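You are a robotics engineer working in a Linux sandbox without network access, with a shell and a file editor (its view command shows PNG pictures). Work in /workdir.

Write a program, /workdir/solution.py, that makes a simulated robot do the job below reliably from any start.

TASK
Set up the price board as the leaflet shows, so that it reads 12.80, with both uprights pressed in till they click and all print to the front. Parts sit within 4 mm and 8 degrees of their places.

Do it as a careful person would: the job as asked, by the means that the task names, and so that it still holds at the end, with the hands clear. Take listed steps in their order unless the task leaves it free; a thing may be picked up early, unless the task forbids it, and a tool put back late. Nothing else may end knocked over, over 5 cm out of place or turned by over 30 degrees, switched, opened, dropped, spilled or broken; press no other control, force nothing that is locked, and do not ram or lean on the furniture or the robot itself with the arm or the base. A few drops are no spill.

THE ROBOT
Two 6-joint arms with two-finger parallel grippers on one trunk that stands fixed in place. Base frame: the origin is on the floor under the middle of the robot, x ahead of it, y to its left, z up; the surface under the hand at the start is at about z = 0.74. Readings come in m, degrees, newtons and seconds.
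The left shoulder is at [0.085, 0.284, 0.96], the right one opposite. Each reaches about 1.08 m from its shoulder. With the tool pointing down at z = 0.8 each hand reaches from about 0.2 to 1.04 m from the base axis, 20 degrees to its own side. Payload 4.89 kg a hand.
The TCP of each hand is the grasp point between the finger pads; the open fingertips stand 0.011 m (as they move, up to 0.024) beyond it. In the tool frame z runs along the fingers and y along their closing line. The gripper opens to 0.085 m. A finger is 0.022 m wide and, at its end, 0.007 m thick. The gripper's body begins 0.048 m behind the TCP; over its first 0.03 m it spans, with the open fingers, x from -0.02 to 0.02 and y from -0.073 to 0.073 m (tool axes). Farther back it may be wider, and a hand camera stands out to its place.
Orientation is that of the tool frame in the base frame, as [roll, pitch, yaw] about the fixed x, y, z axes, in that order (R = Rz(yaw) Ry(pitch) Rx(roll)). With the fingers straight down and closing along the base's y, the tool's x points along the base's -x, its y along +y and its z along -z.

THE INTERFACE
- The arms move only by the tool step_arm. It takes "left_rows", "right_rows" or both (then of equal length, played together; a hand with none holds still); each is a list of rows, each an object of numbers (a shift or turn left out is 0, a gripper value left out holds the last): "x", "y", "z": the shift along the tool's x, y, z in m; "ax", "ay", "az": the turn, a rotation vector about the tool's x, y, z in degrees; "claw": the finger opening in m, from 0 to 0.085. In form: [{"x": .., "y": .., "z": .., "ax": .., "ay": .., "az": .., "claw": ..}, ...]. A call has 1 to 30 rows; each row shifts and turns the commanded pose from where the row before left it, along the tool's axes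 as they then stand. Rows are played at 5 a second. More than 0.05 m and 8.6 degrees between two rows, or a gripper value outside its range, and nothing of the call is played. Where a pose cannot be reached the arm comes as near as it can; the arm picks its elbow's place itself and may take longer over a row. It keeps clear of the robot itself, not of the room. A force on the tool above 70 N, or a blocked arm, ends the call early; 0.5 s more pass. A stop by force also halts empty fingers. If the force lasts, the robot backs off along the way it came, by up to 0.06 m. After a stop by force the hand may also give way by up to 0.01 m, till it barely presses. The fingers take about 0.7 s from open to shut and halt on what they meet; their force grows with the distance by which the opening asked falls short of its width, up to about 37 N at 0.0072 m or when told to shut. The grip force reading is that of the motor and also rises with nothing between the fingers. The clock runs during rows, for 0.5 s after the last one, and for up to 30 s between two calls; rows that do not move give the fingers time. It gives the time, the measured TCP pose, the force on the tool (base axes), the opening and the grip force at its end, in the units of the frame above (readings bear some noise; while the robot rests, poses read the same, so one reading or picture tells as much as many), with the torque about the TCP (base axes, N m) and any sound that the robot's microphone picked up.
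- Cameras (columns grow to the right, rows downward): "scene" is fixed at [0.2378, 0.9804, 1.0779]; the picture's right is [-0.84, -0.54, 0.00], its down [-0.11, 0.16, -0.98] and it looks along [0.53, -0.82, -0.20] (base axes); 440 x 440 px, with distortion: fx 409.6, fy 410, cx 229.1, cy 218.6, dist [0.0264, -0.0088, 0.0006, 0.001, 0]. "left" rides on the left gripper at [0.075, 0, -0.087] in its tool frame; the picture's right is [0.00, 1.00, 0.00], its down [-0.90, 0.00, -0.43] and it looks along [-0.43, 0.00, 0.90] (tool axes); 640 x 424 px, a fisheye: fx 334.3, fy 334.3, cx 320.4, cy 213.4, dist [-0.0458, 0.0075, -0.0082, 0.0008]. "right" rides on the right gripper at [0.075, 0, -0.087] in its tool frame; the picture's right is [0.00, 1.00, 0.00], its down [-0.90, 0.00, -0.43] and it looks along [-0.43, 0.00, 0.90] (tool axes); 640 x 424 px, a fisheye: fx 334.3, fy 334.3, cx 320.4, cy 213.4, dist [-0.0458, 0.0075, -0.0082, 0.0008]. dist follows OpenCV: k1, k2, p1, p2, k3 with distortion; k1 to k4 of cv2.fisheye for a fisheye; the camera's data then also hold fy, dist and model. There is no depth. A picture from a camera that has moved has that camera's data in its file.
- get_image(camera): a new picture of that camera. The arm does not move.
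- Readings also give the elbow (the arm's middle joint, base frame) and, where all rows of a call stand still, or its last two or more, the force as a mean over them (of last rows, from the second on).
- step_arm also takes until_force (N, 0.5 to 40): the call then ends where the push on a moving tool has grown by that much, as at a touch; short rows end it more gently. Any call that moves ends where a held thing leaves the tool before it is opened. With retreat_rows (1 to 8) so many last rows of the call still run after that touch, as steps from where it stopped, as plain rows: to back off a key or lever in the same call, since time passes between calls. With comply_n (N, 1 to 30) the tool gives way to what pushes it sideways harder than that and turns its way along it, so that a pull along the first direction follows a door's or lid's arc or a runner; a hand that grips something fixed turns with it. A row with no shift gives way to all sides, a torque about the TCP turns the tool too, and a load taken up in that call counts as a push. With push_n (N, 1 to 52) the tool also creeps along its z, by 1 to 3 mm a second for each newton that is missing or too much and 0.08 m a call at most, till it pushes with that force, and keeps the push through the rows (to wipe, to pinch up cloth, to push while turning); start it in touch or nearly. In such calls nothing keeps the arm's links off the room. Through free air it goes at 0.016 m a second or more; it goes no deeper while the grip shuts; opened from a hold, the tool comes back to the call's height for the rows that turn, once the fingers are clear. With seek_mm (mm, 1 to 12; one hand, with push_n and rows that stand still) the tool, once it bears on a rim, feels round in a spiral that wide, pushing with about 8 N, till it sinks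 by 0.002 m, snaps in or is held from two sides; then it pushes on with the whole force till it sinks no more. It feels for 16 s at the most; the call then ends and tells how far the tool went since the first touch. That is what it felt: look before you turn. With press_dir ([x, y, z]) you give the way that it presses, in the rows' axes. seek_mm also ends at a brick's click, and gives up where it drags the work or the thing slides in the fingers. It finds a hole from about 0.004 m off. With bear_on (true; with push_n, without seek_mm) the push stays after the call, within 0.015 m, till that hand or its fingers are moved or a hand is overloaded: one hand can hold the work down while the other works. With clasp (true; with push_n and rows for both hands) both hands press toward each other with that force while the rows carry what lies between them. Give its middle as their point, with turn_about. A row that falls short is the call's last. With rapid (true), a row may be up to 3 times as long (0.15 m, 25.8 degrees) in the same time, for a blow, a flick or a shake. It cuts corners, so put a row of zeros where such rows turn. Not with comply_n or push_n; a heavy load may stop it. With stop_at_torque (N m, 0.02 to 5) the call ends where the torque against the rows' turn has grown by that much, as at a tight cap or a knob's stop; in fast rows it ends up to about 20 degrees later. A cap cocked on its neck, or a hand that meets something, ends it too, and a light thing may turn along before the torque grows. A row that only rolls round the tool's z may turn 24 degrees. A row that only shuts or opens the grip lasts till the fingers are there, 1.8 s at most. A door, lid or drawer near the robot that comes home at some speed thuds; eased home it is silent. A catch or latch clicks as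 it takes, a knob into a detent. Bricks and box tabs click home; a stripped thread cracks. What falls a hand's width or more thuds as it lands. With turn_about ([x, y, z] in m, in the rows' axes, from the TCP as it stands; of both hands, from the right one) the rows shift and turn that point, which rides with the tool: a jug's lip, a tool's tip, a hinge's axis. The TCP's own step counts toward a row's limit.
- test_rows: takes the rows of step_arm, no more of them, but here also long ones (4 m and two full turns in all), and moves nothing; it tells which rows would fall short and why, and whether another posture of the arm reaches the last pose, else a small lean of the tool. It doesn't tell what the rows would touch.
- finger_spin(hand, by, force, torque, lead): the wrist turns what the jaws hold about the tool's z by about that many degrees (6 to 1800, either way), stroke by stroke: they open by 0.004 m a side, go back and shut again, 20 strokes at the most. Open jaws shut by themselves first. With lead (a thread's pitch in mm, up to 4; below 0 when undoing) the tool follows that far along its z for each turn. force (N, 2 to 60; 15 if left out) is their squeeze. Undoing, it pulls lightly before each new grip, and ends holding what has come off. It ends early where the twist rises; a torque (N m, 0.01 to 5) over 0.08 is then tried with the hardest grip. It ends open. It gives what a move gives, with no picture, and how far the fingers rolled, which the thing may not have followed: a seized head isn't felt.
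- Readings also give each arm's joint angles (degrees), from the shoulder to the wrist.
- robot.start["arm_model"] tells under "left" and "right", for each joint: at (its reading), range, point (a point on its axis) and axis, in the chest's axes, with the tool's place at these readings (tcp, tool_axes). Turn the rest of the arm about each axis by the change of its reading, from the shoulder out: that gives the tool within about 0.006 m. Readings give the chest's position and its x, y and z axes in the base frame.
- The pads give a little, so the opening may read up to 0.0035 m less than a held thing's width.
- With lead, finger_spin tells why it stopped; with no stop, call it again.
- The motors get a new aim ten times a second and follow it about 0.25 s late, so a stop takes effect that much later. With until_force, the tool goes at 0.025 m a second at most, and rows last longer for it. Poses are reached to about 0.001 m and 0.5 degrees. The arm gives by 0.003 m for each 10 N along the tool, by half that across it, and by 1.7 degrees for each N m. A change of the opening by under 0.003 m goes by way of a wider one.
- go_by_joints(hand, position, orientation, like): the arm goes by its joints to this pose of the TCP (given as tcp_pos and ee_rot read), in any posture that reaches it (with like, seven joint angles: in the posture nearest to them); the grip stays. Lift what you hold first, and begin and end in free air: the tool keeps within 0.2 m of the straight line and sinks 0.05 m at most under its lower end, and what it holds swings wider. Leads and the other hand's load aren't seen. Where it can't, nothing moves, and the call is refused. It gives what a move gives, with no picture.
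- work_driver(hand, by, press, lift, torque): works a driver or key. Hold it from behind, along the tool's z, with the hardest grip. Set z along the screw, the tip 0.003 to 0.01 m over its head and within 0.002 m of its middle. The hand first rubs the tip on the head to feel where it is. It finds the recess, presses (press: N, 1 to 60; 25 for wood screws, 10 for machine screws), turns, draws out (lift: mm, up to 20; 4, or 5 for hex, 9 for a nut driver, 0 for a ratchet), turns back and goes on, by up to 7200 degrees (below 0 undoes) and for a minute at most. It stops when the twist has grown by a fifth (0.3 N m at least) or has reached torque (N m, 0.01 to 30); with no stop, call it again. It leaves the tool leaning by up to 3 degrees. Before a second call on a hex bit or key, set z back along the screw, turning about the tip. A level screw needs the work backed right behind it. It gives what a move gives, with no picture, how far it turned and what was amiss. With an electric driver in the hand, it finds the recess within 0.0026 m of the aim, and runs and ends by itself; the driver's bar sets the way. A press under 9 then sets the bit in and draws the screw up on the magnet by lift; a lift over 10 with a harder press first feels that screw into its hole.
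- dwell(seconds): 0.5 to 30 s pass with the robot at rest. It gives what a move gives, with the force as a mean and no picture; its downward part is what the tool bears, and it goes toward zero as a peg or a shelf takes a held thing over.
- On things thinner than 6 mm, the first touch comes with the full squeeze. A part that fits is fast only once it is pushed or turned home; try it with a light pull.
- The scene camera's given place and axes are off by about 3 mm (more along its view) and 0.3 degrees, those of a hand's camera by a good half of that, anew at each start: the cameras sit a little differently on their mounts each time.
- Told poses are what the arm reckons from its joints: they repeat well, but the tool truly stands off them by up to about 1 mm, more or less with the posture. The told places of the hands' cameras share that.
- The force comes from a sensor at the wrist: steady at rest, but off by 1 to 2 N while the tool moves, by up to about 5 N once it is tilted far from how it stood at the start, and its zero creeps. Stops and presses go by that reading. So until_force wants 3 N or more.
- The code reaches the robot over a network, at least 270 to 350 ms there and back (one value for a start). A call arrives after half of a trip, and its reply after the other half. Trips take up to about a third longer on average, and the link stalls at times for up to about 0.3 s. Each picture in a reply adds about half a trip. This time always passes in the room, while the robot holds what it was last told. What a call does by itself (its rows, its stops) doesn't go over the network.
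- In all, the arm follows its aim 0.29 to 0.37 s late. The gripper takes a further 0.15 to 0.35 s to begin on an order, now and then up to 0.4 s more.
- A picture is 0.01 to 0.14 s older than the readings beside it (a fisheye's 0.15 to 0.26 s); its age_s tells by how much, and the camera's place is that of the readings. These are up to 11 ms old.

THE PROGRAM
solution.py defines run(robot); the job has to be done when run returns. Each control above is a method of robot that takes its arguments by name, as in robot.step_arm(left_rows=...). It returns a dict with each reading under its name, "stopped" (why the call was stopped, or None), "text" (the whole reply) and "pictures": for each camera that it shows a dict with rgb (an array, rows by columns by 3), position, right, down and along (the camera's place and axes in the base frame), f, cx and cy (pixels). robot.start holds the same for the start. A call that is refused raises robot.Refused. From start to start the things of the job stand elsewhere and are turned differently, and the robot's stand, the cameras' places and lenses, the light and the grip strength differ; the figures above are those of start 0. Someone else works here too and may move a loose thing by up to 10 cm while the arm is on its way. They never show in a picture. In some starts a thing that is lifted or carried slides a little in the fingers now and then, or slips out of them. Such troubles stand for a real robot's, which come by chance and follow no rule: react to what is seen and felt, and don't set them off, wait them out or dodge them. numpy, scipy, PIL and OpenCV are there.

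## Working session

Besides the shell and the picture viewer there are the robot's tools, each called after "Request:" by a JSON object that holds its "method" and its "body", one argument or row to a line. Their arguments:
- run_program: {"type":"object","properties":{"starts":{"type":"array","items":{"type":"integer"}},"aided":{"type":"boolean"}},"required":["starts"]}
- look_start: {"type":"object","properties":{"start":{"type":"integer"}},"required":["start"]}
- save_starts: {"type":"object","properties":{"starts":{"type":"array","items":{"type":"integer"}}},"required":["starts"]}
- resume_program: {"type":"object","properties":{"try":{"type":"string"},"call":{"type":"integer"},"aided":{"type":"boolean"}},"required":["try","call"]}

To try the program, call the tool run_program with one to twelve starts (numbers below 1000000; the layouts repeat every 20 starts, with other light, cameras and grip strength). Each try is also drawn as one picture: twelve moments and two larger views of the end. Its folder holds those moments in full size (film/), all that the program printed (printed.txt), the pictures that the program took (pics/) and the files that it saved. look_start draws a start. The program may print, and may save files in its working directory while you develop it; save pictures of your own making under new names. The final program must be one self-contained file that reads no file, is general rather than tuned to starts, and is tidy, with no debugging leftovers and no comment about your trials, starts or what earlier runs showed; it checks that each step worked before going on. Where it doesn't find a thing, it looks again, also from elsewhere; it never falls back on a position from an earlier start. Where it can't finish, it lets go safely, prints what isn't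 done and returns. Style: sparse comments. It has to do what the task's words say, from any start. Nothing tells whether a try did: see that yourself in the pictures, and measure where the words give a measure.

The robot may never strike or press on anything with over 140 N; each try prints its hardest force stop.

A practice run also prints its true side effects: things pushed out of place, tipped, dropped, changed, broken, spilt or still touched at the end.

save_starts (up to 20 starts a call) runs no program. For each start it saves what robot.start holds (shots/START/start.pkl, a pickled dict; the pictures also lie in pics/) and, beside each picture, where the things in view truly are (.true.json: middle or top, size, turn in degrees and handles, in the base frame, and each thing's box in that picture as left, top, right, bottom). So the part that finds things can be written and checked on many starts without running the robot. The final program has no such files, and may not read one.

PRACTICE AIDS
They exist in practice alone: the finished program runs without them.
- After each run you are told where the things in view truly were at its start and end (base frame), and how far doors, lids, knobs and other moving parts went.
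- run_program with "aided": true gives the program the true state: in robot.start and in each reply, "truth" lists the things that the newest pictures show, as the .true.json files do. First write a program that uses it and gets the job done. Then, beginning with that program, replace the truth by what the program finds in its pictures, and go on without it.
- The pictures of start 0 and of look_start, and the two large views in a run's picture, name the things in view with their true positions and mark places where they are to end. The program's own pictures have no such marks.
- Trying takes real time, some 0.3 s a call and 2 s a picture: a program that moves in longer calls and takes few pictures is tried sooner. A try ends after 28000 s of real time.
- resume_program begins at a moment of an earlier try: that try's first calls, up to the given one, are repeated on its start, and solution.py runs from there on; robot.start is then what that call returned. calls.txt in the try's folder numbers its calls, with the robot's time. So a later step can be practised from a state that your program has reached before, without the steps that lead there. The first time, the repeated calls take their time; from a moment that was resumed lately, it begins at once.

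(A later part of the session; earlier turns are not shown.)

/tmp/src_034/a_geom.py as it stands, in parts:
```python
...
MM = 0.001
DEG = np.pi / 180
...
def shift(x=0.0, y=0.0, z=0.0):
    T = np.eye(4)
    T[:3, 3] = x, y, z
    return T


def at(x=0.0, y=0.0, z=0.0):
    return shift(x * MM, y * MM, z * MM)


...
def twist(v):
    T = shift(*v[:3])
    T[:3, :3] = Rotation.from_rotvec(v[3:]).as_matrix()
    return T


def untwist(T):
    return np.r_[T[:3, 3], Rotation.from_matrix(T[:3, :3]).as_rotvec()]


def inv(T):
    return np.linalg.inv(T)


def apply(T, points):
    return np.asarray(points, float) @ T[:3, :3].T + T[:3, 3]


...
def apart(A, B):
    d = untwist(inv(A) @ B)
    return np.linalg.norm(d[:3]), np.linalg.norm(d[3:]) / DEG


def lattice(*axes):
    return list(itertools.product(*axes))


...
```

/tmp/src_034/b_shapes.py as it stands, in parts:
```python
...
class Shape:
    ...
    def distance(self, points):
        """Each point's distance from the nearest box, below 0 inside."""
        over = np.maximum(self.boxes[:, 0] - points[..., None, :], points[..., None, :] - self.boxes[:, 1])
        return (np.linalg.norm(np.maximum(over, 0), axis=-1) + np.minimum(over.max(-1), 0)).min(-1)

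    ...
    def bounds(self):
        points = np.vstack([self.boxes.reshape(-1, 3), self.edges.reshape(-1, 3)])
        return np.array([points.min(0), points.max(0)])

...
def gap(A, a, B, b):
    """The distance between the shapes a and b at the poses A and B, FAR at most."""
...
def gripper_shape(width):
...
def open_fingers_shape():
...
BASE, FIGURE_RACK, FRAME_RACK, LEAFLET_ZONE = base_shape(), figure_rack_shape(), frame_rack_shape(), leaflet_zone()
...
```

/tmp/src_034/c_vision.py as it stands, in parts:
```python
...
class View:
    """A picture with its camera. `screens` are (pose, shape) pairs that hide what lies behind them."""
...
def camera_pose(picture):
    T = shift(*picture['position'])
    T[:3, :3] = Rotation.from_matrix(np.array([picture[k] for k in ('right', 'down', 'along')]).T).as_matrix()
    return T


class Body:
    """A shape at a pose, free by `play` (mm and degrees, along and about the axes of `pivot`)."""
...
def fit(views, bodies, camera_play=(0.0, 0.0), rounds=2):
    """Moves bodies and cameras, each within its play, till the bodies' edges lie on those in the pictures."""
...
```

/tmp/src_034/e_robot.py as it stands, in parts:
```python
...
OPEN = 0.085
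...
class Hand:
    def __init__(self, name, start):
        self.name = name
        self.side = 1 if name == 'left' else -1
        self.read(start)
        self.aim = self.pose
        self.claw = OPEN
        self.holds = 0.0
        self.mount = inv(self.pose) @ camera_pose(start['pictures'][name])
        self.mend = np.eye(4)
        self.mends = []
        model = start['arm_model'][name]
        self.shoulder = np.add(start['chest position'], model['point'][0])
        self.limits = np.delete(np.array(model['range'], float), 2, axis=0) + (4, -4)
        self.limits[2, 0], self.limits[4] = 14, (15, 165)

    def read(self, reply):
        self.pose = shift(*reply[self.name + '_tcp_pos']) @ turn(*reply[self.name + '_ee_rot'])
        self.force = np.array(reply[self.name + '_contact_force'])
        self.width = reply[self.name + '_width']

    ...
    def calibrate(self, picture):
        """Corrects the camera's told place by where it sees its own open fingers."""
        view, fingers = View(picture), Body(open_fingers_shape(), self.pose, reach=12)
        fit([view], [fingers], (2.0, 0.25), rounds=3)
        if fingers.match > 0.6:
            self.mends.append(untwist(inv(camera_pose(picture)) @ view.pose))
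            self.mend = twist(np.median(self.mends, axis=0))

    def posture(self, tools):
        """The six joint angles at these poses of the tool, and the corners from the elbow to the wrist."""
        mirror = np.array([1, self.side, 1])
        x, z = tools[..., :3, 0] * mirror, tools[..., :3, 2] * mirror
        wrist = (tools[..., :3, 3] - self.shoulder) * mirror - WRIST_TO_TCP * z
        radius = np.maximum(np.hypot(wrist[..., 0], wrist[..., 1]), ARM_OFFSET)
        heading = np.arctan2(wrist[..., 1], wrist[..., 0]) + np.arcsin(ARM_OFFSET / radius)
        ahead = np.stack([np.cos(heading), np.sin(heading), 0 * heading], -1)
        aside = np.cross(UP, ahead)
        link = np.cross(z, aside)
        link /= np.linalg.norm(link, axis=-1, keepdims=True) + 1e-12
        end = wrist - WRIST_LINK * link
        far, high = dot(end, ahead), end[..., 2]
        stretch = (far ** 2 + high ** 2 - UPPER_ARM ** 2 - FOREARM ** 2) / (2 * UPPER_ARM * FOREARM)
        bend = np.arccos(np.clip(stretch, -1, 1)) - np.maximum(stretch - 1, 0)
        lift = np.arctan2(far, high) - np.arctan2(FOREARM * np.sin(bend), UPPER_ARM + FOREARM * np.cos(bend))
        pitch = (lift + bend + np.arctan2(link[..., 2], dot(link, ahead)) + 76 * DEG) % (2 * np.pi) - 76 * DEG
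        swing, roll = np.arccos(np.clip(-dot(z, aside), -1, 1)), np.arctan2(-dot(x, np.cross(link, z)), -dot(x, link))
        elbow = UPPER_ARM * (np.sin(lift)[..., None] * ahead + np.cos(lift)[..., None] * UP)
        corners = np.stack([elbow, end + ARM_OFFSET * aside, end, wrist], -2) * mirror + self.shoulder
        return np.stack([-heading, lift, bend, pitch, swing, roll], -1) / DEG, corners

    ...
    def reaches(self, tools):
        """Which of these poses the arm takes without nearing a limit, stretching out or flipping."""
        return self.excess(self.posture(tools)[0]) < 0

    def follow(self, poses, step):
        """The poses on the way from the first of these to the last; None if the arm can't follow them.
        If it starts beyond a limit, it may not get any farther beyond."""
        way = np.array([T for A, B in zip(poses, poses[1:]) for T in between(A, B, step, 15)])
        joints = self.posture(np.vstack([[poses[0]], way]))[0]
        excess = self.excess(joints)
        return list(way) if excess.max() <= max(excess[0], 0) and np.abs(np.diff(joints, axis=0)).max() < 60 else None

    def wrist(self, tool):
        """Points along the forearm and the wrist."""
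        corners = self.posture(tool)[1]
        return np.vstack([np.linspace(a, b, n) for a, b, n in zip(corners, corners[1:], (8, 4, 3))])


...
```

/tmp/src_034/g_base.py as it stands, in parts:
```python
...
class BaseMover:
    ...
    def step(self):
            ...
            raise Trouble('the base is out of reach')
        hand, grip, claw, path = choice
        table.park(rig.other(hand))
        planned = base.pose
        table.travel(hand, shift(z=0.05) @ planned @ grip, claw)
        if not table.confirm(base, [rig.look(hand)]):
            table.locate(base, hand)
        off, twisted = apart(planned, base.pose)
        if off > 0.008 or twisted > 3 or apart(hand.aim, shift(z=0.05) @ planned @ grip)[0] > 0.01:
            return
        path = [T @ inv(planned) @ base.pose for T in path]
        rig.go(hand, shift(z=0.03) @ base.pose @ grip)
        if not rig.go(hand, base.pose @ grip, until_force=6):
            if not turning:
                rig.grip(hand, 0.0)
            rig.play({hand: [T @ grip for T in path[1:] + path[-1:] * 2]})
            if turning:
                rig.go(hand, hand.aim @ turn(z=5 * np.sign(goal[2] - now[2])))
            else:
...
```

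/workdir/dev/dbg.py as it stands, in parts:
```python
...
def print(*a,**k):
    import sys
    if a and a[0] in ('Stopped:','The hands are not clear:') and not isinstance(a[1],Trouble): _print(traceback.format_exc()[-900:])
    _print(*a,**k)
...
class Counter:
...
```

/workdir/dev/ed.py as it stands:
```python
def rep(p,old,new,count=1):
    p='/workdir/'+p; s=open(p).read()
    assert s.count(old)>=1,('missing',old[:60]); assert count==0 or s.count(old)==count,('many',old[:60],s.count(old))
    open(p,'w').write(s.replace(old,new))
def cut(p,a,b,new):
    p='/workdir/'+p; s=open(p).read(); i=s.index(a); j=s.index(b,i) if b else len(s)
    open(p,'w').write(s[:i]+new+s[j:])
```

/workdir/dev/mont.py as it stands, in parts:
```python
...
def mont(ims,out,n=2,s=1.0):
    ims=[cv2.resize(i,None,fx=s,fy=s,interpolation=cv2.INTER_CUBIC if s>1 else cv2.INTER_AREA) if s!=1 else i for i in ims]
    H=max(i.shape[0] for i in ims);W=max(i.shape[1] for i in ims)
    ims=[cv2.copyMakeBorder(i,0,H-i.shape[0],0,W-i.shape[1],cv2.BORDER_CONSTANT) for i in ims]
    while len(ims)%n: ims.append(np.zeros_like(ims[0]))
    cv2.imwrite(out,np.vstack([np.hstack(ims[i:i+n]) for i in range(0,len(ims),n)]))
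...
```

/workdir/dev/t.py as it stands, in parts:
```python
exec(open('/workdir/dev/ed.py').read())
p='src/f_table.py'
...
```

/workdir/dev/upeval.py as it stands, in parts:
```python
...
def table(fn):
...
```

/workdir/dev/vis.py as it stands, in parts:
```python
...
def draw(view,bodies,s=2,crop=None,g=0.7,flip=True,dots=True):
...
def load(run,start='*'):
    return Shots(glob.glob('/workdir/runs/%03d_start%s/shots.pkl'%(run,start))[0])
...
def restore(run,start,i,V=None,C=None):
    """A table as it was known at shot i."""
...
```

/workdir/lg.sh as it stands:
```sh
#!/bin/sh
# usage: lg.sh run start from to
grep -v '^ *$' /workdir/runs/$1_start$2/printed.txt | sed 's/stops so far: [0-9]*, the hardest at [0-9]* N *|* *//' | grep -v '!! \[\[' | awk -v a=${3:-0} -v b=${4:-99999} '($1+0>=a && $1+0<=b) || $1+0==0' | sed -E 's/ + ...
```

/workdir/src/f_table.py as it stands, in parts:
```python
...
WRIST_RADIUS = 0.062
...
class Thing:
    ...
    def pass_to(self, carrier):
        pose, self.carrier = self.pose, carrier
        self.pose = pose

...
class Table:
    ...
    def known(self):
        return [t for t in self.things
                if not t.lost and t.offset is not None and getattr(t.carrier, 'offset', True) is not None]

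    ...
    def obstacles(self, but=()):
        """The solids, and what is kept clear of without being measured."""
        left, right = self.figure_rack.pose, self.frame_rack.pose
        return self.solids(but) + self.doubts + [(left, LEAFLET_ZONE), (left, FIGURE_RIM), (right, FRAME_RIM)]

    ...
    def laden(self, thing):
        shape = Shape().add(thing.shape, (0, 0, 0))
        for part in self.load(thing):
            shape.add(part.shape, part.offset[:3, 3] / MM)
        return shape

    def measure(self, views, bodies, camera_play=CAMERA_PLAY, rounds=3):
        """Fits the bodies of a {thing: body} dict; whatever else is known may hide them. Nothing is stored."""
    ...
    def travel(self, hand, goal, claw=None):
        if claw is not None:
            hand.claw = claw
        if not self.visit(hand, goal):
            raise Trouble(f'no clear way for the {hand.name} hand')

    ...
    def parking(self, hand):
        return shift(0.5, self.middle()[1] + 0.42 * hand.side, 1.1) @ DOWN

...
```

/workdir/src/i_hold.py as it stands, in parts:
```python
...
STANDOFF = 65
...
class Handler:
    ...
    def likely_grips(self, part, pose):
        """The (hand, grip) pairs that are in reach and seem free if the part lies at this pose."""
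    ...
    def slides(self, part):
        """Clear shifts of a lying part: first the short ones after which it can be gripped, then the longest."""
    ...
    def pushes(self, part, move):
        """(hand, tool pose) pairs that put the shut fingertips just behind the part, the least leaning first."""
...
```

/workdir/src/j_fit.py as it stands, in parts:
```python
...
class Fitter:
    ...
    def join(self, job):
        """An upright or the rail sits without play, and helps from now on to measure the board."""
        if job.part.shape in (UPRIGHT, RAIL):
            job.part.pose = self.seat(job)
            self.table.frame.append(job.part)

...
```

View /workdir/v/a.png

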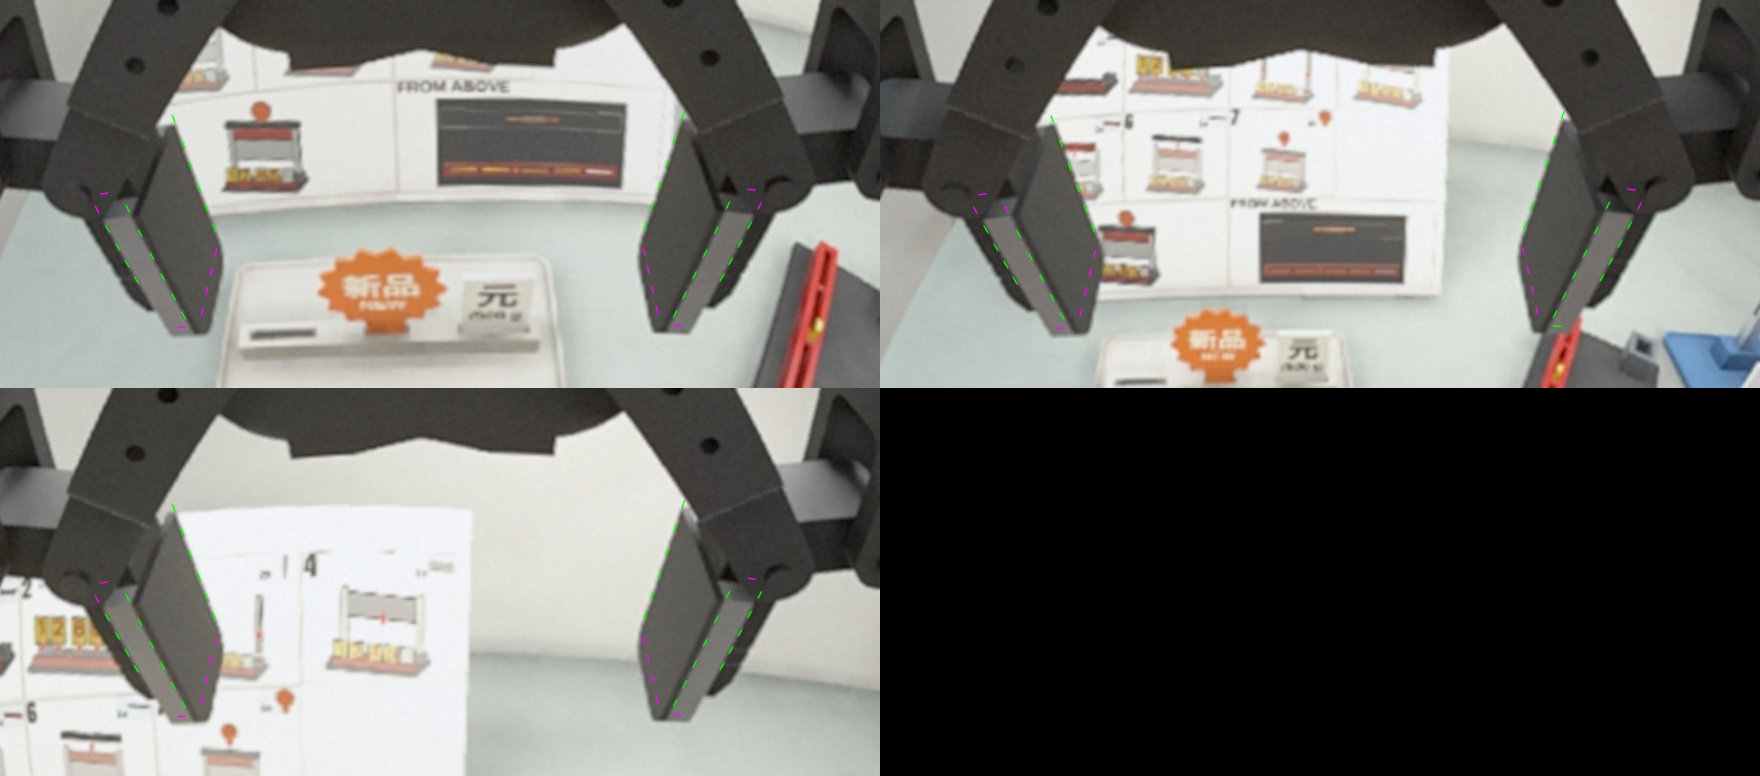

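```bash
cd /workdir; export OMP_NUM_THREADS=1 OPENBLAS_NUM_THREADS=1; cat > /tmp/q.py <<'E'
exec(open('/workdir/dev/ed.py').read())
cut('src/e_robot.py',"        view, fingers = View(picture), Body(open_fingers_shape()","\n    def posture","""        told = camera_pose(picture)

        def fitted(start):
            view, fingers = View(picture, start), Body(open_fingers_shape(), self.pose, reach=12)
            fit([view], [fingers], (2.0, 0.25), rounds=3)
            return fingers.match, view.pose

        match, pose = max((fitted(told @ at(z=z)) for z in (0, -2, 2, -4, 4, -6, 6)), key=lambda result: result[0])
        self.mends.append((match, untwist(inv(told) @ pose)))
        least = max(0.6, max(match for match, _ in self.mends) - 0.1)
        self.mend = twist(np.median([mend for match, mend in self.mends if match > least] or [np.zeros(6)], axis=0))
""")
E
python /tmp/q.py; cat > dev/cal.py <<'E'
exec(open('/workdir/dev/vis.py').read())
import time
for f in sorted(glob.glob('/workdir/runs/03[3467]_start*'))[int(sys.argv[1])::2]:
    run,st=int(f.split('/')[-1][:3]),int(f.split('start')[1]); V=load(run,st); out='%d %d'%(run,st)
    k0=next(i for i in range(len(V)) if V[i].s['things'][0][1] is not None and V[i].s['things'][2][1] is not None)
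    rig,t,_=restore(run,st,k0,V)
    for h in rig.hands:
        vs=[V[i] for i in range(min(len(V),40)) if V[i].s['hand']==h.name and V[i].width>0.084][:5]; h.mends=[]
        for v in vs:
            s=v.s; T=s['pose']@inv(s['mend']); h.pose=v.tool
            h.calibrate(dict(rgb=s['rgb'],f=s['focal'][0],fy=s['focal'][1],cx=s['centre'][0],cy=s['centre'][1],dist=s['dist'],model='fisheye',position=T[:3,3],right=T[:3,0],down=T[:3,1],along=T[:3,2]))
        zs=[]
        for m in (vs[-1].s['mend'],h.mend):
            r=[]
            for v in vs[:2]:
                for th in (t.base,t.figure_rack if h.side>0 else t.frame_rack):
                    w=V[v.no]; w.pose=w.pose@inv(w.s['mend'])@m; b=Body(t.laden(th),th.pose,(3,3,5,.1,.1,1)); t.measure([w],{th:b},rounds=4)
                    if b.seen>60 and b.match>0.7: r.append(b.pose[2,3]/MM-740)
            zs.append(np.median(r) if r else np.nan)
        out+=' | old z %4.1f new %4.1f (%s) table %4.1f -> %4.1f'%(vs[-1].s['mend'][2,3]/MM,h.mend[2,3]/MM,' '.join('%.0f'%(100*m) for m,_ in h.mends),*zs)
    print(out,flush=True); del V
E
(python dev/cal.py 0 > /tmp/r0.txt 2>&1 & python dev/cal.py 1 > /tmp/r1.txt 2>&1; wait); cat /tmp/r0.txt /tmp/r1.txt | sed 's/old z //g; s/table//g; s/ \+/ /g'
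```

```text
33 200 | -3.5 new -3.6 (91 93 95 93 95) -1.5 -> -1.1 | 0.7 new 0.7 (96 96 96 91 89) 2.0 -> 2.0
33 210 | -0.7 new -0.7 (96 96 96 93 96) -0.5 -> -0.5 | 3.9 new 3.9 (94 96 96 96 96) 2.3 -> 2.3
33 214 | 2.3 new 2.3 (96 96 96 96 98) -0.8 -> -0.8 | -3.1 new -3.1 (95 89 95 95 95) 1.7 -> 1.7
33 217 | -0.6 new -0.6 (96 98 96 93 96) -0.9 -> -0.9 | -0.6 new -0.6 (96 96 96 89 91) 2.5 -> 2.5
34 202 | -0.5 new -0.5 (98 95 95 95 95) -0.3 -> -0.3 | -1.3 new -4.4 (91 93 95 89 95) -1.5 -> 1.9
34 204 | 2.0 new 2.0 (96 96 96 96 96) 0.3 -> 0.3 | -0.2 new -0.2 (96 96 96 89 96) 2.9 -> 2.9
34 206 | 2.8 new 2.8 (96 98 96 96 98) 0.2 -> 0.2 | -2.3 new -2.3 (95 95 95 93 95) 2.6 -> 2.6
36 222 | -2.4 new -2.4 (95 98 95 95 95) -0.0 -> -0.1 | 0.7 new 4.4 (96 94 98 92 81) 4.9 -> 0.8
36 226 | 0.4 new 0.4 (96 98 96 96 96) -2.8 -> -2.8 | -1.3 new -3.5 (95 91 95 93 95) -0.6 -> 1.9
36 228 | 0.3 new 0.3 (93 96 96 96 96) -0.7 -> -0.7 | -2.0 new -2.0 (95 95 95 95 95) 4.4 -> 4.4
36 231 | 1.9 new 1.9 (96 96 96 96 91) -1.4 -> -1.4 | 2.8 new 2.8 (96 96 96 94 96) 0.2 -> 0.2
36 235 | -1.6 new -1.6 (95 95 95 95 93) -1.4 -> -1.4 | 0.2 new 0.2 (96 93 96 93 83) 3.9 -> 3.9
37 205 | 2.6 new 4.7 (92 96 96 96 96) 1.5 -> -0.7 | -0.5 new -0.5 (93 96 96 89 96) -0.3 -> -0.3
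37 209 | -0.3 new -5.1 (95 95 95) -4.5 -> -0.5 | 0.2 new 0.2 (91 96 96) -0.4 -> -0.4
37 212 | -0.3 new -0.3 (96 96 96 95 96) -0.5 -> -0.5 | -0.4 new -0.4 (96 96 96 91 91) 0.1 -> 0.1
37 219 | 1.2 new 1.2 (96 93 96 96 87) 0.1 -> 0.1 | -1.5 new -7.6 (95 95 95 95 93) -6.1 -> 0.4
33 201 | -0.5 new -0.5 (96 96 96 96 96) -0.7 -> -0.7 | 3.9 new 4.2 (92 96 96 96 96) 0.1 -> -0.1
33 213 | -0.2 new -0.2 (93 96 96 96 96) -1.3 -> -1.3 | 2.7 new 2.7 (94 96 94 92 96) 1.2 -> 1.2
33 216 | 0.8 new 0.8 (96 96 96 93 87) -2.0 -> -2.0 | -2.0 new -2.0 (95 95 95 95 95) -0.1 -> -0.1
33 218 | 1.1 new 1.1 (98 96 96 96 96) -0.6 -> -0.6 | -0.2 new -0.2 (96 96 96 89 91) 1.1 -> 1.1
34 203 | -0.5 new -0.5 (96 96 96 93 96) -2.5 -> -2.5 | -1.4 new -1.4 (93 96 98 96 96) 2.8 -> 2.8
34 205 | 3.9 new 4.7 (92 96 96 96 96) 0.2 -> -0.6 | -0.5 new -0.5 (93 96 96 89 93) -0.3 -> -0.3
34 214 | 2.3 new 2.3 (96 98 96 98 98) -1.4 -> -1.4 | -3.0 new -3.1 (95 89 95 95 95) 1.9 -> 1.9
36 223 | 3.0 new 3.0 (96 96 96 94 94) -1.7 -> -1.7 | -2.2 new -2.2 (95 95 98 95 95) 1.6 -> 1.6
36 227 | 0.2 new 4.4 (96 96 96 90 96) 4.0 -> -0.5 | 0.2 new 0.2 (98 96 96 91 98) 0.3 -> 0.3
36 229 | 1.3 new 1.3 (96 98 96 96 96) -0.9 -> -0.9 | -1.0 new -1.0 (98 98 96 91 96) 0.5 -> 0.5
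36 232 | 1.0 new 1.1 (96 96 98 96 96) -1.3 -> -1.4 | 1.8 new 1.8 (96 96 94 92 94) 0.4 -> 0.4
36 239 | -1.8 new -1.9 (95 93 95 91 86) -0.6 -> -0.5 | -2.2 new -2.2 (95 96 95 96 95) 1.7 -> 1.8
37 208 | -2.6 new -2.6 (95 95 98 93 93) -1.8 -> -1.8 | 1.6 new 1.6 (96 96 96 96 96) 3.3 -> 3.3
37 211 | -2.1 new -2.1 (95 95 95 95 95) -0.2 -> -0.2 | 0.0 new 0.0 (96 96 96 96 96) 0.6 -> 0.6
37 215 | -3.7 new -3.7 (95 95 95 95 95) -1.3 -> -1.3 | -0.1 new -0.1 (96 93 96 89 89) 2.6 -> 2.6
37 227 | 0.1 new 4.6 (96 96 96 92 96) 4.0 -> -0.5 | 0.0 new 0.0 (98 96 96 91 96) 0.4 -> 0.4
```

```bash
cd /workdir; export OMP_NUM_THREADS=1 OPENBLAS_NUM_THREADS=1; cat > /tmp/q.py <<'E'
exec(open('/workdir/dev/ed.py').read())
rep('src/e_robot.py',"for z in (0, -2, 2, -4, 4, -6, 6)), key","for z in range(-8, 9, 2)), key")
rep('src/e_robot.py',"self.pose, reach=12)","self.pose, reach=16)")
rep('src/g_base.py',"""        if off > 0.008 or twisted > 3 or apart(hand.aim, shift(z=0.05) @ planned @ grip)[0] > 0.01:
            return
""","""        if off > 0.008 or twisted > 3:
            return
        if apart(hand.aim, shift(z=0.05) @ planned @ grip)[0] > 0.01:
            table.travel(hand, shift(z=0.05) @ planned @ grip, claw)
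""")
E
python /tmp/q.py; cat > /tmp/q.py <<'E'
exec(open('/workdir/dev/vis.py').read())
import time
R=[]; t0=time.time()
for f in sorted(glob.glob('/workdir/shots/*/start.pkl')):
    s=pickle.load(open(f,'rb'))
    for n in ('left','right'):
        h=Hand(n,s); h.calibrate(s['pictures'][n]); m,v=h.mends[0]; R.append([m,*v/np.repeat([MM,DEG],3)])
R=np.array(R); print(len(R),(time.time()-t0)/len(R),np.sort(R[:,0])[:12],R.mean(0),R.std(0),np.abs(R).max(0),sep='\n')
E
python /tmp/q.py; for s in 208 227 212; do echo == $s; ./lg.sh 037 $s | grep -v -E 'heard: snap|bring -5|^ ?[0-9]+ base| sight|recognise|push' | awk '/PART/{buf=""} {buf=buf"\n"$0} /FAILED/{print buf}' | cut -c1-150 | head -44; done
```

```text
200
0.06387979626655578
[0.85 0.87 0.89 0.89 0.91 0.91 0.91 0.91 0.91 0.91 0.91 0.92]
[ 0.95  0.14  0.27 -0.03 -0.01  0.05  0.02]
[0.02 1.05 1.06 2.19 0.04 0.06 0.07]
[1.   3.49 2.95 6.83 0.11 0.18 0.22]
== 208

 177 PART tile 8 call 92
 210 close True left w 4.1/4.0 c y d [0.0 0.0 -1.0] [0.0 0.0 59.2] world [-0.0 0.0 -1.0] off [0.2 -0.3 -0.2]
 218 !! heard: thud [[706.0, 258.0, 972.0, 8.1], [624.0, 52.0, 864.0, 85.3]]
 218 DROP at [705.5 258.3 971.8]
 219 TROUBLE a part slipped out of the left hand
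 259 pin #47 ti 0.84/76 region 2.81 2.81 [736.6 334.6 749.6]
 259 found [736.6 334.6 749.6] up [-0.0, -1.0, -0.01] 20s
 292 stop stopped in row 16 (left hand): the force on the tool changed [-0.6 -0.7 1.6 -0.0 -0.1 -0.0] ['[-1.0 -0.4 2.4]', '[-1.3 0.8 0.1]']
 292 close False left w 85.3/66.0 feels c z d [0.0 1.0 0.0] [-12.0 -16.0 33.0] world [0.0 0.0 -1.0] off 
 331 pin #55 ti 0.84/75 region 2.75 2.75 [742.7 354.3 749.3]
 331 found [742.7 354.3 749.3] up [-0.01, 1.0, 0.01] 18s
 358 close True left w 65.9/66.0 feels c z d [0.0 1.0 0.0] [-12.0 -16.0 33.0] world [0.0 0.0 -1.0] off [0.8 0.7 -0.7]
 373 meet 16 0 [(array([773. , 138.2, 900.1]), array([0.1, -0.7, -0.7])), (array([748.1, 57.4, 958.6]), array([0.1, 0.7, -0.7]))] 0s
 373 held #59 ti 0.92/79 L0.78 [0.3 0.1 0.4 -0.2 -0.3 0.6]
 382 close True right w 4.1/4.0 c y d [-0.7 0.0 -0.7] [20.3 0.0 52.2] world [0.1 0.7 -0.7] off [0.6 0.9 0.4]
 407 bring 7 True [-0.9 0.4 22.1 0.3 0.2 0.0]
 428 bring 7 True [-0.6 0.4 21.8 0.1 -0.3 0.1]
 447 meet 176 119 [(array([836.4, 173.3, 973.8]), array([0.3, -0.5, -0.8])), (array([862.9, 104.5, 908.3]), array([0.3, 0.6, -0.8]))] 0s
 447 held #73 ti 0.92/49 L0.70 [-1.4 -1.0 1.9 -0.4 -0.5 0.0]
 471 bring 7 True [-0.8 0.3 21.3 0.4 -0.2 0.1]
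 492 bring 7 True [-1.4 0.7 22.1 0.2 0.4 0.0]
 522 bring 7 True [-1.0 0.4 21.9 0.0 0.4 -0.2]
 538 meet 176 101 [(array([683.6, 125.9, 989.6]), array([0.7, -0.3, -0.6])), (array([765. , 90.5, 951.5]), array([-0. , 0.3, -0.9]))] 0s
 538 held #97 ti 0.88/58 L0.73 [-0.9 -0.1 1.5 0.4 -0.2 -0.2]
 559 bring 7 True [-1.5 0.5 22.3 0.1 0.3 -0.1]
 580 bring 7 True [-1.2 -0.2 22.1 -0.2 -0.0 -0.2]
 600 bring 7 True [-1.3 0.6 21.9 0.5 0.3 0.3]
 618 meet 168 115 [(array([780.2, -41.9, 992.9]), array([0.6, -0.6, -0.4])), (array([852. , -113. , 965.4]), array([-0. , 0.1, -1. ]))] 0s
 618 held #117 ti 0.92/57 L0.76 [-2.4 -0.4 0.8 -0.2 0.4 0.0]
 639 bring 7 True [-0.7 0.5 23.3 0.4 0.1 0.1]
 659 bring 7 True [-0.7 -0.8 21.2 -0.0 -0.6 -0.2]
 681 bring 7 True [-0.8 0.1 21.7 0.1 -0.1 -0.1]
 698 meet 172 101 [(array([842.6, 286.1, 944.5]), array([0.5, -0.5, -0.7])), (array([894.1, 223.4, 894.3]), array([0.4, 0.6, -0.7]))] 1s
 698 held #137 ti 0.80/56 L0.73 [-1.7 -0.3 1.2 0.6 -0.1 0.2]
 721 bring 7 True [-0.8 0.7 23.2 0.3 -0.1 -0.1]
 741 bring 7 True [-2.3 0.8 20.5 0.2 -0.0 0.2]
 761 bring 7 True [-0.6 1.1 21.2 0.3 -0.2 -0.2]
 777 meet 176 101 [(array([796. , -13.7, 1024. ]), array([0.2, -0.5, -0.8])), (array([821.2, -84.2, 953.7]), array([0.1, 0.5, -0.8]))] 0s
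 777 held #157 ti 0.83/50 L0.78 [-1.9 -0.0 1.7 -0.2 0.2 -0.2]
 797 bring 7 True [-1.6 1.1 23.3 0.1 0.4 0.0]
 818 bring 7 True [-1.3 0.7 22.4 0.4 -0.1 0.3]
 839 bring 7 True [-0.9 0.6 21.5 0.4 0.2 -0.1]
 856 meet 172 101 [(array([700.1, -9.3, 958.4]), array([0.8, -0.3, -0.5])), (array([790. , -45.5, 924.9]), array([0. , 0.2, -1. ]))] 0s
== 227

1553 PART star call 618
1575 CONFIRM figure rack False 1 #234 0.53/116 moved 0
1580 LOCATE figure rack moved 4
1591 close True left w 2.7/3.0 c y d [0.0 0.0 -1.0] [0.0 0.0 75.1] world [-0.0 0.0 -1.0] off [-0.1 -1.5 0.7]
1599 !! heard: thud, thud [[728.0, 4.0, 1145.0, 6.8], [631.0, -31.0, 1052.0, 84.8]]
1599 DROP at [727.8 3.7 1145.2]
1600 TROUBLE a part slipped out of the left hand
1637 pin #240 st 0.60/44 region 0.85 0.84 [780.3 47.1 753.4]
1667 pin #243 st 0.00/0 region 0.00 -0.27 [727.2 -24.7 912.4]
1690 pin #246 st 0.32/23 region 0.79 0.56 [799.6 46.4 750.5]
1716 pin #249 st 0.00/0 region -0.07 0.00 [849.1 287.2 728.5]
1716 found [780.3 47.1 753.4] up [0.05, -0.99, -0.14] 52s
1736 CONFIRM star False 1 #252 0.43/13 moved 0
1746 close True left w 69.6/69.0 feels c x d [0.1 1.0 -0.2] [1.4 -17.9 52.6] world [-0.3 -0.2 -0.9] off [0.2 -0.0 5.6]
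1763 !! heard: thud | stopped in row 18 (left hand): the held thing left the tool [[469.0, 80.0, 1040.0, 38.0], [501.0, -442.0, 1098.0, 84.8]]
1765 !! heard: thud [[467.0, 80.0, 1091.0, 0.0], [500.0, -442.0, 1099.0, 84.8]]
1765 TROUBLE a part slipped out of the left hand
1804 pin #257 st 0.44/15 region 0.00 -0.24 [713.4 -20.7 940.3]
1830 pin #260 st 0.00/0 region 0.00 0.00 [1151.5 526.3 757.9]
1854 pin #263 st 0.00/0 region -0.04 -0.00 [823.4 308.9 725.7]
1854 TROUBLE the star fell and was not found again
1903 pin #270 st 0.50/9 region -0.00 -0.32 [719.1 -43.4 925.6]
1927 pin #273 st 0.00/0 region -0.00 0.00 [842.2 269.3 729.5]
1927 TROUBLE the star fell and was not found again
1978 pin #280 st 0.00/0 region 0.00 0.00 [1155.6 514.7 756.7]
1998 pin #283 st 0.00/0 region 0.00 0.00 [1166.8 560.9 769.8]
2018 pin #286 st 0.62/10 region 0.00 -0.12 [718. -18.5 933.7]
2040 pin #289 st 0.00/0 region -0.02 -0.03 [858.8 285.9 731.9]
2040 TROUBLE the star fell and was not found again
2089 pin #296 st 0.00/0 region -0.00 -0.32 [730.8 5. 908.9]
2109 pin #299 st 0.00/0 region 0.00 0.00 [1109.5 -507.2 751.5]
2132 pin #302 st 0.00/0 region -0.00 -0.02 [813.4 266.5 735.9]
2132 TROUBLE the star fell and was not found again
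2184 pin #309 st 0.00/0 region 0.00 0.00 [1082.7 555.7 768.7]
2210 pin #312 st 0.00/0 region 0.00 -0.19 [734. 4.5 919.3]
2234 pin #315 st 0.00/0 region -0.01 -0.01 [819. 285.9 731. ]
2234 TROUBLE the star fell and was not found again
2234 TROUBLE the star is not fitted: the star fell and was not found again
2234 FAILED star
== 212

1340 PART star call 550
1372 close True left w 3.2/3.0 c y d [0.0 0.0 -1.0] [0.0 0.0 75.1] world [-0.0 0.0 -1.0] off [-0.4 0.6 -0.4]
1379 !! heard: thud [[694.0, -21.0, 1107.0, 8.0], [602.0, -52.0, 1048.0, 85.2]]
1379 DROP at [694.0 -20.8 1107.2]
1381 !! heard: thud [[694.0, -21.0, 1107.0, 0.0], [602.0, -52.0, 1048.0, 85.2]]
1381 TROUBLE a part slipped out of the left hand
1421 pin #214 st 0.74/52 region 0.63 0.63 [820.8 34. 743.3]
1443 pin #217 st 0.23/5 region 0.00 -0.34 [703.7 -55.4 960.9]
1464 pin #220 st 0.00/0 region -0.01 -0.05 [732.4 302.8 733.8]
1464 found [820.8 34. 743.3] up [0.03, 1.0, 0.01] 32s
1464 NUDGE
1464 TROUBLE the star lies where it cannot be gripped
1537 pin #227 st 0.76/53 region 0.63 0.63 [820.7 34.2 743. ]
1537 found [820.7 34.2 743. ] up [-0.01, -1.0, 0.0] 17s
1537 NUDGE
1537 TROUBLE the star lies where it cannot be gripped
1610 pin #234 st 0.74/52 region 0.63 0.63 [820.9 34. 743.2]
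1633 pin #237 st 0.00/0 region 0.00 0.00 [1092.6 -652.3 766.7]
1659 pin #240 st 0.24/5 region 0.00 -0.09 [704.4 -29.2 959.3]
1686 pin #243 st 0.00/0 region -0.02 0.00 [726.8 310.6 728.6]
1686 found [820.9 34. 743.2] up [0.02, 1.0, 0.01] 54s
1686 NUDGE
1686 TROUBLE the star lies where it cannot be gripped
1768 pin #250 st 0.74/52 region 0.63 0.63 [820.8 34.2 743.3]
1794 pin #253 st 0.43/3 region -0.00 -0.31 [690.6 5.9 914.5]
1820 pin #256 st 0.15/4 region 0.00 0.00 [1091.1 488.2 760.6]
1844 pin #259 st 0.00/0 region -0.00 -0.04 [729.9 292.9 733.1]
1844 found [820.8 34.2 743.3] up [0.01, 1.0, 0.01] 56s
1844 NUDGE
1844 TROUBLE the star lies where it cannot be gripped
1924 pin #266 st 0.73/51 region 0.63 0.63 [820.9 34.1 743.5]
1946 pin #269 st 0.07/2 region 0.00 0.00 [1183.1 -577.6 764.9]
1966 pin #272 st 0.17/2 region 0.00 0.00 [1212. 577.9 768.9]
1989 pin #274 st 0.17/4 region 0.00 -0.23 [680.8 -31.4 932.6]
2013 pin #277 st 0.00/0 region -0.02 0.00 [708.7 283.9 737.5]
2013 found [820.9 34.1 743.5] up [-0.03, -1.0, 0.01] 57s
2013 NUDGE
2013 TROUBLE the star lies where it cannot be gripped
2013 TROUBLE the star is not fitted: the star lies where it cannot be gripped
2013 FAILED star
```

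```bash
cd /workdir; for s in 215 219 205; do echo == $s; ./lg.sh 037 $s | grep -v -E 'heard: snap|bring -5|^ ?[0-9]+ base| sight|recognise| pin |CONFIRM|LOCATE|asked \[-?0.0 -?0.0 -50' | awk '/PART/{buf=""} {buf=buf"\n"$0} /FAILED/{print buf}' | cut -c1-135 | head -30; done; ./lg.sh 037 208 382 412 | cut -c1-150; ./lg.sh 037 208 1200 1400 | tail -8 | cut -c1-150
```

```text
== 215

1126 PART offer panel call 454
1162 close True right w 4.1/4.0 c y d [0.0 0.0 -1.0] [0.0 0.0 33.2] world [0.0 0.0 -1.0] off [0.2 0.0 0.0]
1167 !! heard: thud [[666.0, -33.0, 1038.0, 85.3], [752.0, -400.0, 985.0, 8.1]]
1167 DROP at [751.7 -399.5 984.7]
1169 TROUBLE a part slipped out of the right hand
1211 found [722.2 -403.6 750.9] up [0.0, 0.99, -0.11] 25s
1211 CLEAR RAIL (-7,)
1261 close True right w 24.1/24.0 c y d [0.0 0.0 -1.0] [0.0 0.0 35.0] world [-0.0 -0.0 -1.0] off [-0.1 0.6 0.6]
1277 rail at [-0.1 -6.9 6.1]
1294 NUDGE
1294 TROUBLE the offer panel lies where it cannot be gripped
1336 found [721.1 -404. 751.2] up [-0.0, -1.0, 0.06] 22s
1365 !! stopped in row 1 (right hand): the held thing left the tool [[499.0, 352.0, 1100.0, 85.3], [712.0, -359.0, 776.0, 0.0]]
1369 stop stopped in row 1 (right hand): the held thing left the tool; [0.1 0.3 -3.7 0.4 -0.1 -0.0] ['[-1.1 0.0 0.6]', '[-0.8 0.2 2.0]'
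1369 close False right w 62.1/40.0 feels c z d [0.0 1.0 0.0] [-45.0 -21.1 20.0] world [0.1 0.0 -1.0] off 
1411 found [728.5 -402.5 751.3] up [-0.0, -1.0, 0.06] 19s
1437 !! stopped in row 1 (right hand): the held thing left the tool [[499.0, 352.0, 1100.0, 85.3], [726.0, -402.0, 776.0, 0.0]]
1442 stop stopped in row 1 (right hand): the held thing left the tool; [0.5 -1.1 -3.6 -0.1 -0.1 0.4] ['[-0.6 0.2 1.1]', '[-0.1 0.2 0.6]
1442 close False right w 62.9/40.0 feels c z d [0.0 1.0 0.0] [-0.0 -21.1 20.0] world [0.1 0.0 -1.0] off 
1481 found [740.5 -400.7 751.4] up [-0.0, -1.0, 0.06] 18s
1512 close True right w 39.7/40.0 feels c z d [0.0 1.0 0.0] [-0.0 -21.1 20.0] world [0.1 0.0 -1.0] off [1.0 0.2 0.4]
1525 meet 16 1 [(array([724.3, 18.9, 1010.6]), array([-0.2, 0. , -1. ])), (array([682.9, -17.4, 925.7]), array([1. , -0.1, -0.2]))] 0s
1525 held #214 of 1.00/102 L0.57 [-1.0 4.0 1.3 2.2 -0.1 -0.3]
1534 !! stopped in row 1 (right hand): the held thing left the tool [[718.0, 21.0, 944.0, 4.1], [682.0, -18.0, 928.0, 0.0]]
1534 TROUBLE a part slipped out of the right hand
1543 !! heard: thud, thud [[853.0, 229.0, 1100.0, 85.3], [683.0, -17.0, 977.0, 0.0]]
1600 found [809.9 -359.5 744.5] up [-0.0, 0.96, 0.26] 28s
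1600 CLEAR RAIL (-108,)
1647 close True right w 24.1/24.0 c y d [0.0 0.0 -1.0] [0.0 0.0 28.0] world [0.0 -0.0 -1.0] off [0.2 0.1 -0.7]
== 219

 59 PART unit tile call 30
 91 close True left w 4.1/4.0 c y d [0.0 0.0 -1.0] [0.0 0.0 59.2] world [0.0 0.0 -1.0] off [-0.6 0.5 0.5]
 98 !! heard: thud | stopped in row 12 (left hand): the held thing left the tool [[705.0, -14.0, 970.0, 0.0], [581.0, -141.0, 865.0, 85
 98 TROUBLE a part slipped out of the left hand
 138 found [762.4 151.2 750.5] up [0.37, -0.93, -0.01] 20s
 167 close True left w 66.1/66.0 c z d [-0.3 1.0 0.0] [2.5 -10.8 33.0] world [-0.0 -0.1 -1.0] off [0.5 0.8 0.1]
 178 meet 128 116 [(array([910.7, 4.7, 998. ]), array([0.1, -0.6, -0.8])), (array([893.4, -93.3, 1049.2]), array([0.2, 0.8, -0.5]))] 0s
 178 held #26 un 0.80/60 L0.00 [-1.5 0.4 -0.6 0.4 0.3 1.4]
 198 !! heard: thud | stopped in row 17 (left hand): the held thing left the tool [[837.0, -13.0, 869.0, 0.0], [500.0, -441.0, 1100.0, 
 198 TROUBLE a part slipped out of the left hand
 239 found [882.6 -76.7 736.7] up [0.0, -1.0, 0.0] 18s
 239 NUDGE
 239 TROUBLE the unit tile lies where it cannot be gripped
 308 found [882.7 -76.7 736.5] up [-0.0, 1.0, -0.0] 18s
 308 NUDGE
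 308 TROUBLE the unit tile lies where it cannot be gripped
 378 found [882.6 -76.9 736.5] up [-0.0, -1.0, 0.0] 18s
 378 NUDGE
 378 TROUBLE the unit tile lies where it cannot be gripped
 447 found [882.6 -76.6 736.3] up [0.0, -1.0, 0.0] 17s
 447 NUDGE
 447 TROUBLE the unit tile lies where it cannot be gripped
 516 found [882.5 -76.8 736.6] up [-0.0, 1.0, -0.0] 17s
 516 NUDGE
 516 TROUBLE the unit tile lies where it cannot be gripped
 516 TROUBLE the unit tile is not fitted: the unit tile lies where it cannot be gripped
 516 FAILED unit tile

1753 PART name panel call 648
== 205

 861 PART name panel call 375
 891 close True right w 4.0/4.0 c y d [0.0 0.0 -1.0] [0.0 0.0 67.2] world [-0.0 -0.0 -1.0] off [-0.1 0.1 -0.6]
 900 DROP at [693.7 50.1 1096.9]
 902 TROUBLE a part slipped out of the right hand
 951 found [818.7 159. 744.3] up [0.0, 1.0, 0.01] 31s
 951 NUDGE
 951 TROUBLE the name panel lies where it cannot be gripped
1030 found [818.4 158.7 744.3] up [0.0, 1.0, 0.01] 42s
1030 NUDGE
1030 TROUBLE the name panel lies where it cannot be gripped
1111 found [818.4 158.8 744.4] up [-0.0, -1.0, 0.01] 38s
1111 NUDGE
1111 TROUBLE the name panel lies where it cannot be gripped
1186 found [818.3 158.8 744.5] up [-0.0, -1.0, 0.01] 32s
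1186 NUDGE
1186 TROUBLE the name panel lies where it cannot be gripped
1257 found [818.2 158.9 744.6] up [0.0, -1.0, -0.01] 31s
1257 NUDGE
1257 TROUBLE the name panel lies where it cannot be gripped
1257 TROUBLE the name panel is not fitted: the name panel lies where it cannot be gripped
1257 FAILED name panel
 382 close True right w 4.1/4.0 c y d [-0.7 0.0 -0.7] [20.3 0.0 52.2] world [0.1 0.7 -0.7] off [0.6 0.9 0.4]
 396 sight #61 ba 0.81/247 ti 0.79/44 L0.72 at [-0.6 0.1 64.1 0.2 0.1 0.2]
 401 sight #63 ba 0.84/243 ti 0.74/28 L0.73 at [-0.5 0.4 30.1 0.1 0.2 -0.2]
 407 bring 7 True [-0.9 0.4 22.1 0.3 0.2 0.0]
 407 sight #65 ba 0.83/233 ti 0.82/27 L0.75 at [-0.9 0.5 21.8 0.6 0.0 -0.1]
Stopped: the tile 8 is not fitted: it did not go in
The hands are not clear: no clear way for the right hand
Not in place: tile 8, tile 2, tile 1, upright, upright, name panel, offer panel, top rail, star
1283 TROUBLE no clear way for the right hand
1283 TROUBLE no clear way for the right hand
1283 TROUBLE no clear way for the right hand
1283 TROUBLE no clear way for the right hand
1307 TROUBLE no clear way for the right hand
The hands are not clear: no clear way for the right hand
Not in place: tile 8, tile 2, tile 1, upright, upright, name panel, offer panel, top rail, star
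1307 cpu 270
```

```bash
cd /workdir; export OMP_NUM_THREADS=1 OPENBLAS_NUM_THREADS=1; sed -n '/def leaflet_zone/,/^$/p' src/b_shapes.py; cat > dev/why.py <<'E'
exec(open('/workdir/dev/vis.py').read())
import collections,time
def case(run,st,name,k=0):
    V=load(run,st); C=pickle.load(open('/workdir/runs/%03d_start%d/cases.pkl'%(run,st),'rb'))
    c=[c for c in C['cases'] if name in c['name'] and 'pose' in c][k]; no=c['tries'][0][0][0]
    rig,t,_=restore(run,st,no,V,C); p=t.things[c['index']]; p.pass_to(None); p.pose=c['pose']; p.lost=False; p.fallen=True; p.sightings=[]
    for h in rig.hands: h.pose=h.aim=t.parking(h); h.joints=None
    return rig,t,Fitter(t),p,V,no
def culprit(t,hand,pose,width,but):
    g=gripper_shape(width); w=hand.wrist(pose); names=[x.name for x in t.known() if x not in but]+['leaflet','rim','rim']
    r={'table':apply(pose,g.skin)[:,2].min()-t.z}
    for n,(T,s) in zip(names,t.obstacles(but=but)):
        r[n]=min(r.get(n,1),gap(pose,g,T,s)); r['wrist-'+n]=min(r.get('wrist-'+n,1),s.distance(apply(inv(T),w)).min()-WRIST_RADIUS)
    n=min(r,key=r.get); return n,r[n]
def explain(rig,t,f,p):
    L=f.handler.likely_grips(p,p.pose); cnt=collections.Counter()
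    for h,g in L:
        tool=p.pose@g.pose@at(z=-1.5*g.feels); w=min(g.width+0.007,OPEN)
        way=h.follow([tool,tool@at(z=-STANDOFF),tool,at(z=45)@tool],0.03)
        if not way: cnt[h.name,'follow']+=1; continue
        n,r=min((culprit(t,h,T,w,[p]) for T in [tool]+way),key=lambda x:x[1]); cnt[h.name,n if r<0.0015 else 'ok']+=1
    print(p.name,apply(p.pose,p.shape.middle)/MM,len(L),dict(cnt))
    moves=f.handler.slides(p); print(' slides',[(m[:2]/MM).round().tolist() for m in moves])
    for m in moves[:3]:
        cnt=collections.Counter()
        for h,tool in itertools.islice(f.handler.pushes(p,m),0,2400,6):
            cnt['reach' if not h.reaches(tool) else (lambda n,r:n if r<0.0015 else 'ok')(*culprit(t,h,tool,0,[p]))]+=1
        print('  ',(m[:2]/MM).round(),dict(cnt))
E
cat > /tmp/q.py <<'E'
exec(open('/workdir/dev/why.py').read())
ims=[]
for a in [(37,205,'name'),(37,212,'star')]:
    rig,t,f,p,V,no=case(*a); explain(rig,t,f,p)
    print(' leaflet zone',apply(t.figure_rack.pose,np.array(lattice(*LEAFLET_ZONE.bounds.T)))[::2,:2].round(2).tolist())
    for k in (no-2,no): ims.append(draw(V[k],[Body(p.shape,p.pose)],1))
mont(ims,'/workdir/v/a.png',2,1)
E
python /tmp/q.py
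```

```text
def leaflet_zone():
    """Where the leaflet may stand, from the figure rack."""
    s = Shape()
    for step in range(4):
        s.solid(span(0, 460), (200 + 35 * step, 450), (80 * step, 80 * step + 70))
    return s

name panel [818.67 158.98 744.29] 168 {('left', 'leaflet'): 112, ('left', 'wrist-upright'): 10, ('left', 'follow'): 2, ('right', 'leaflet'): 24, ('right', 'wrist-upright'): 20}
 slides []
 leaflet zone [[0.85, 0.55], [1.1, 0.53], [0.82, 0.09], [1.07, 0.07]]
star [820.84  34.02 743.25] 87 {('left', 'leaflet'): 11, ('left', 'wrist-top rail'): 28, ('left', 'follow'): 5, ('left', 'offer panel'): 2, ('left', 'wrist-leaflet'): 2, ('left', 'wrist-tile 4'): 1, ('right', 'wrist-top rail'): 29, ('right', 'offer panel'): 1, ('right', 'leaflet'): 7, ('right', 'upright'): 1}
 slides [[4.0, -120.0], [5.0, -165.0], [2.0, -75.0], [1.0, -30.0], [-45.0, -1.0]]
   [   4. -120.] {'leaflet': 73, 'wrist-top rail': 67, 'reach': 149, 'wrist-leaflet': 20, 'upright': 30, 'ok': 1, 'offer panel': 2, 'name panel': 20, 'wrist-upright': 2, 'wrist-tile 4': 19, 'wrist-offer panel': 2, 'wrist-tile 1': 7, 'base': 1, 'wrist-tile 2': 2, 'wrist-name panel': 1, 'wrist-figure rack': 2, 'wrist-rim': 2}
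   [   5. -165.] {'leaflet': 73, 'wrist-top rail': 64, 'reach': 140, 'wrist-leaflet': 28, 'upright': 28, 'offer panel': 4, 'name panel': 22, 'base': 1, 'wrist-upright': 3, 'wrist-offer panel': 8, 'table': 1, 'wrist-tile 4': 11, 'wrist-name panel': 2, 'wrist-tile 1': 4, 'wrist-tile 7': 2, 'wrist-tile 2': 3, 'wrist-figure rack': 4, 'wrist-base': 2}
   [  2. -75.] {'leaflet': 79, 'wrist-top rail': 73, 'reach': 132, 'wrist-leaflet': 23, 'ok': 1, 'upright': 29, 'offer panel': 3, 'base': 1, 'name panel': 18, 'wrist-offer panel': 6, 'wrist-upright': 1, 'wrist-tile 4': 19, 'rim': 1, 'wrist-tile 1': 6, 'wrist-name panel': 1, 'wrist-tile 2': 2, 'wrist-rim': 1, 'wrist-figure rack': 2, 'wrist-base': 2}
 leaflet zone [[0.85, 0.51], [1.1, 0.5], [0.83, 0.05], [1.08, 0.04]]
```

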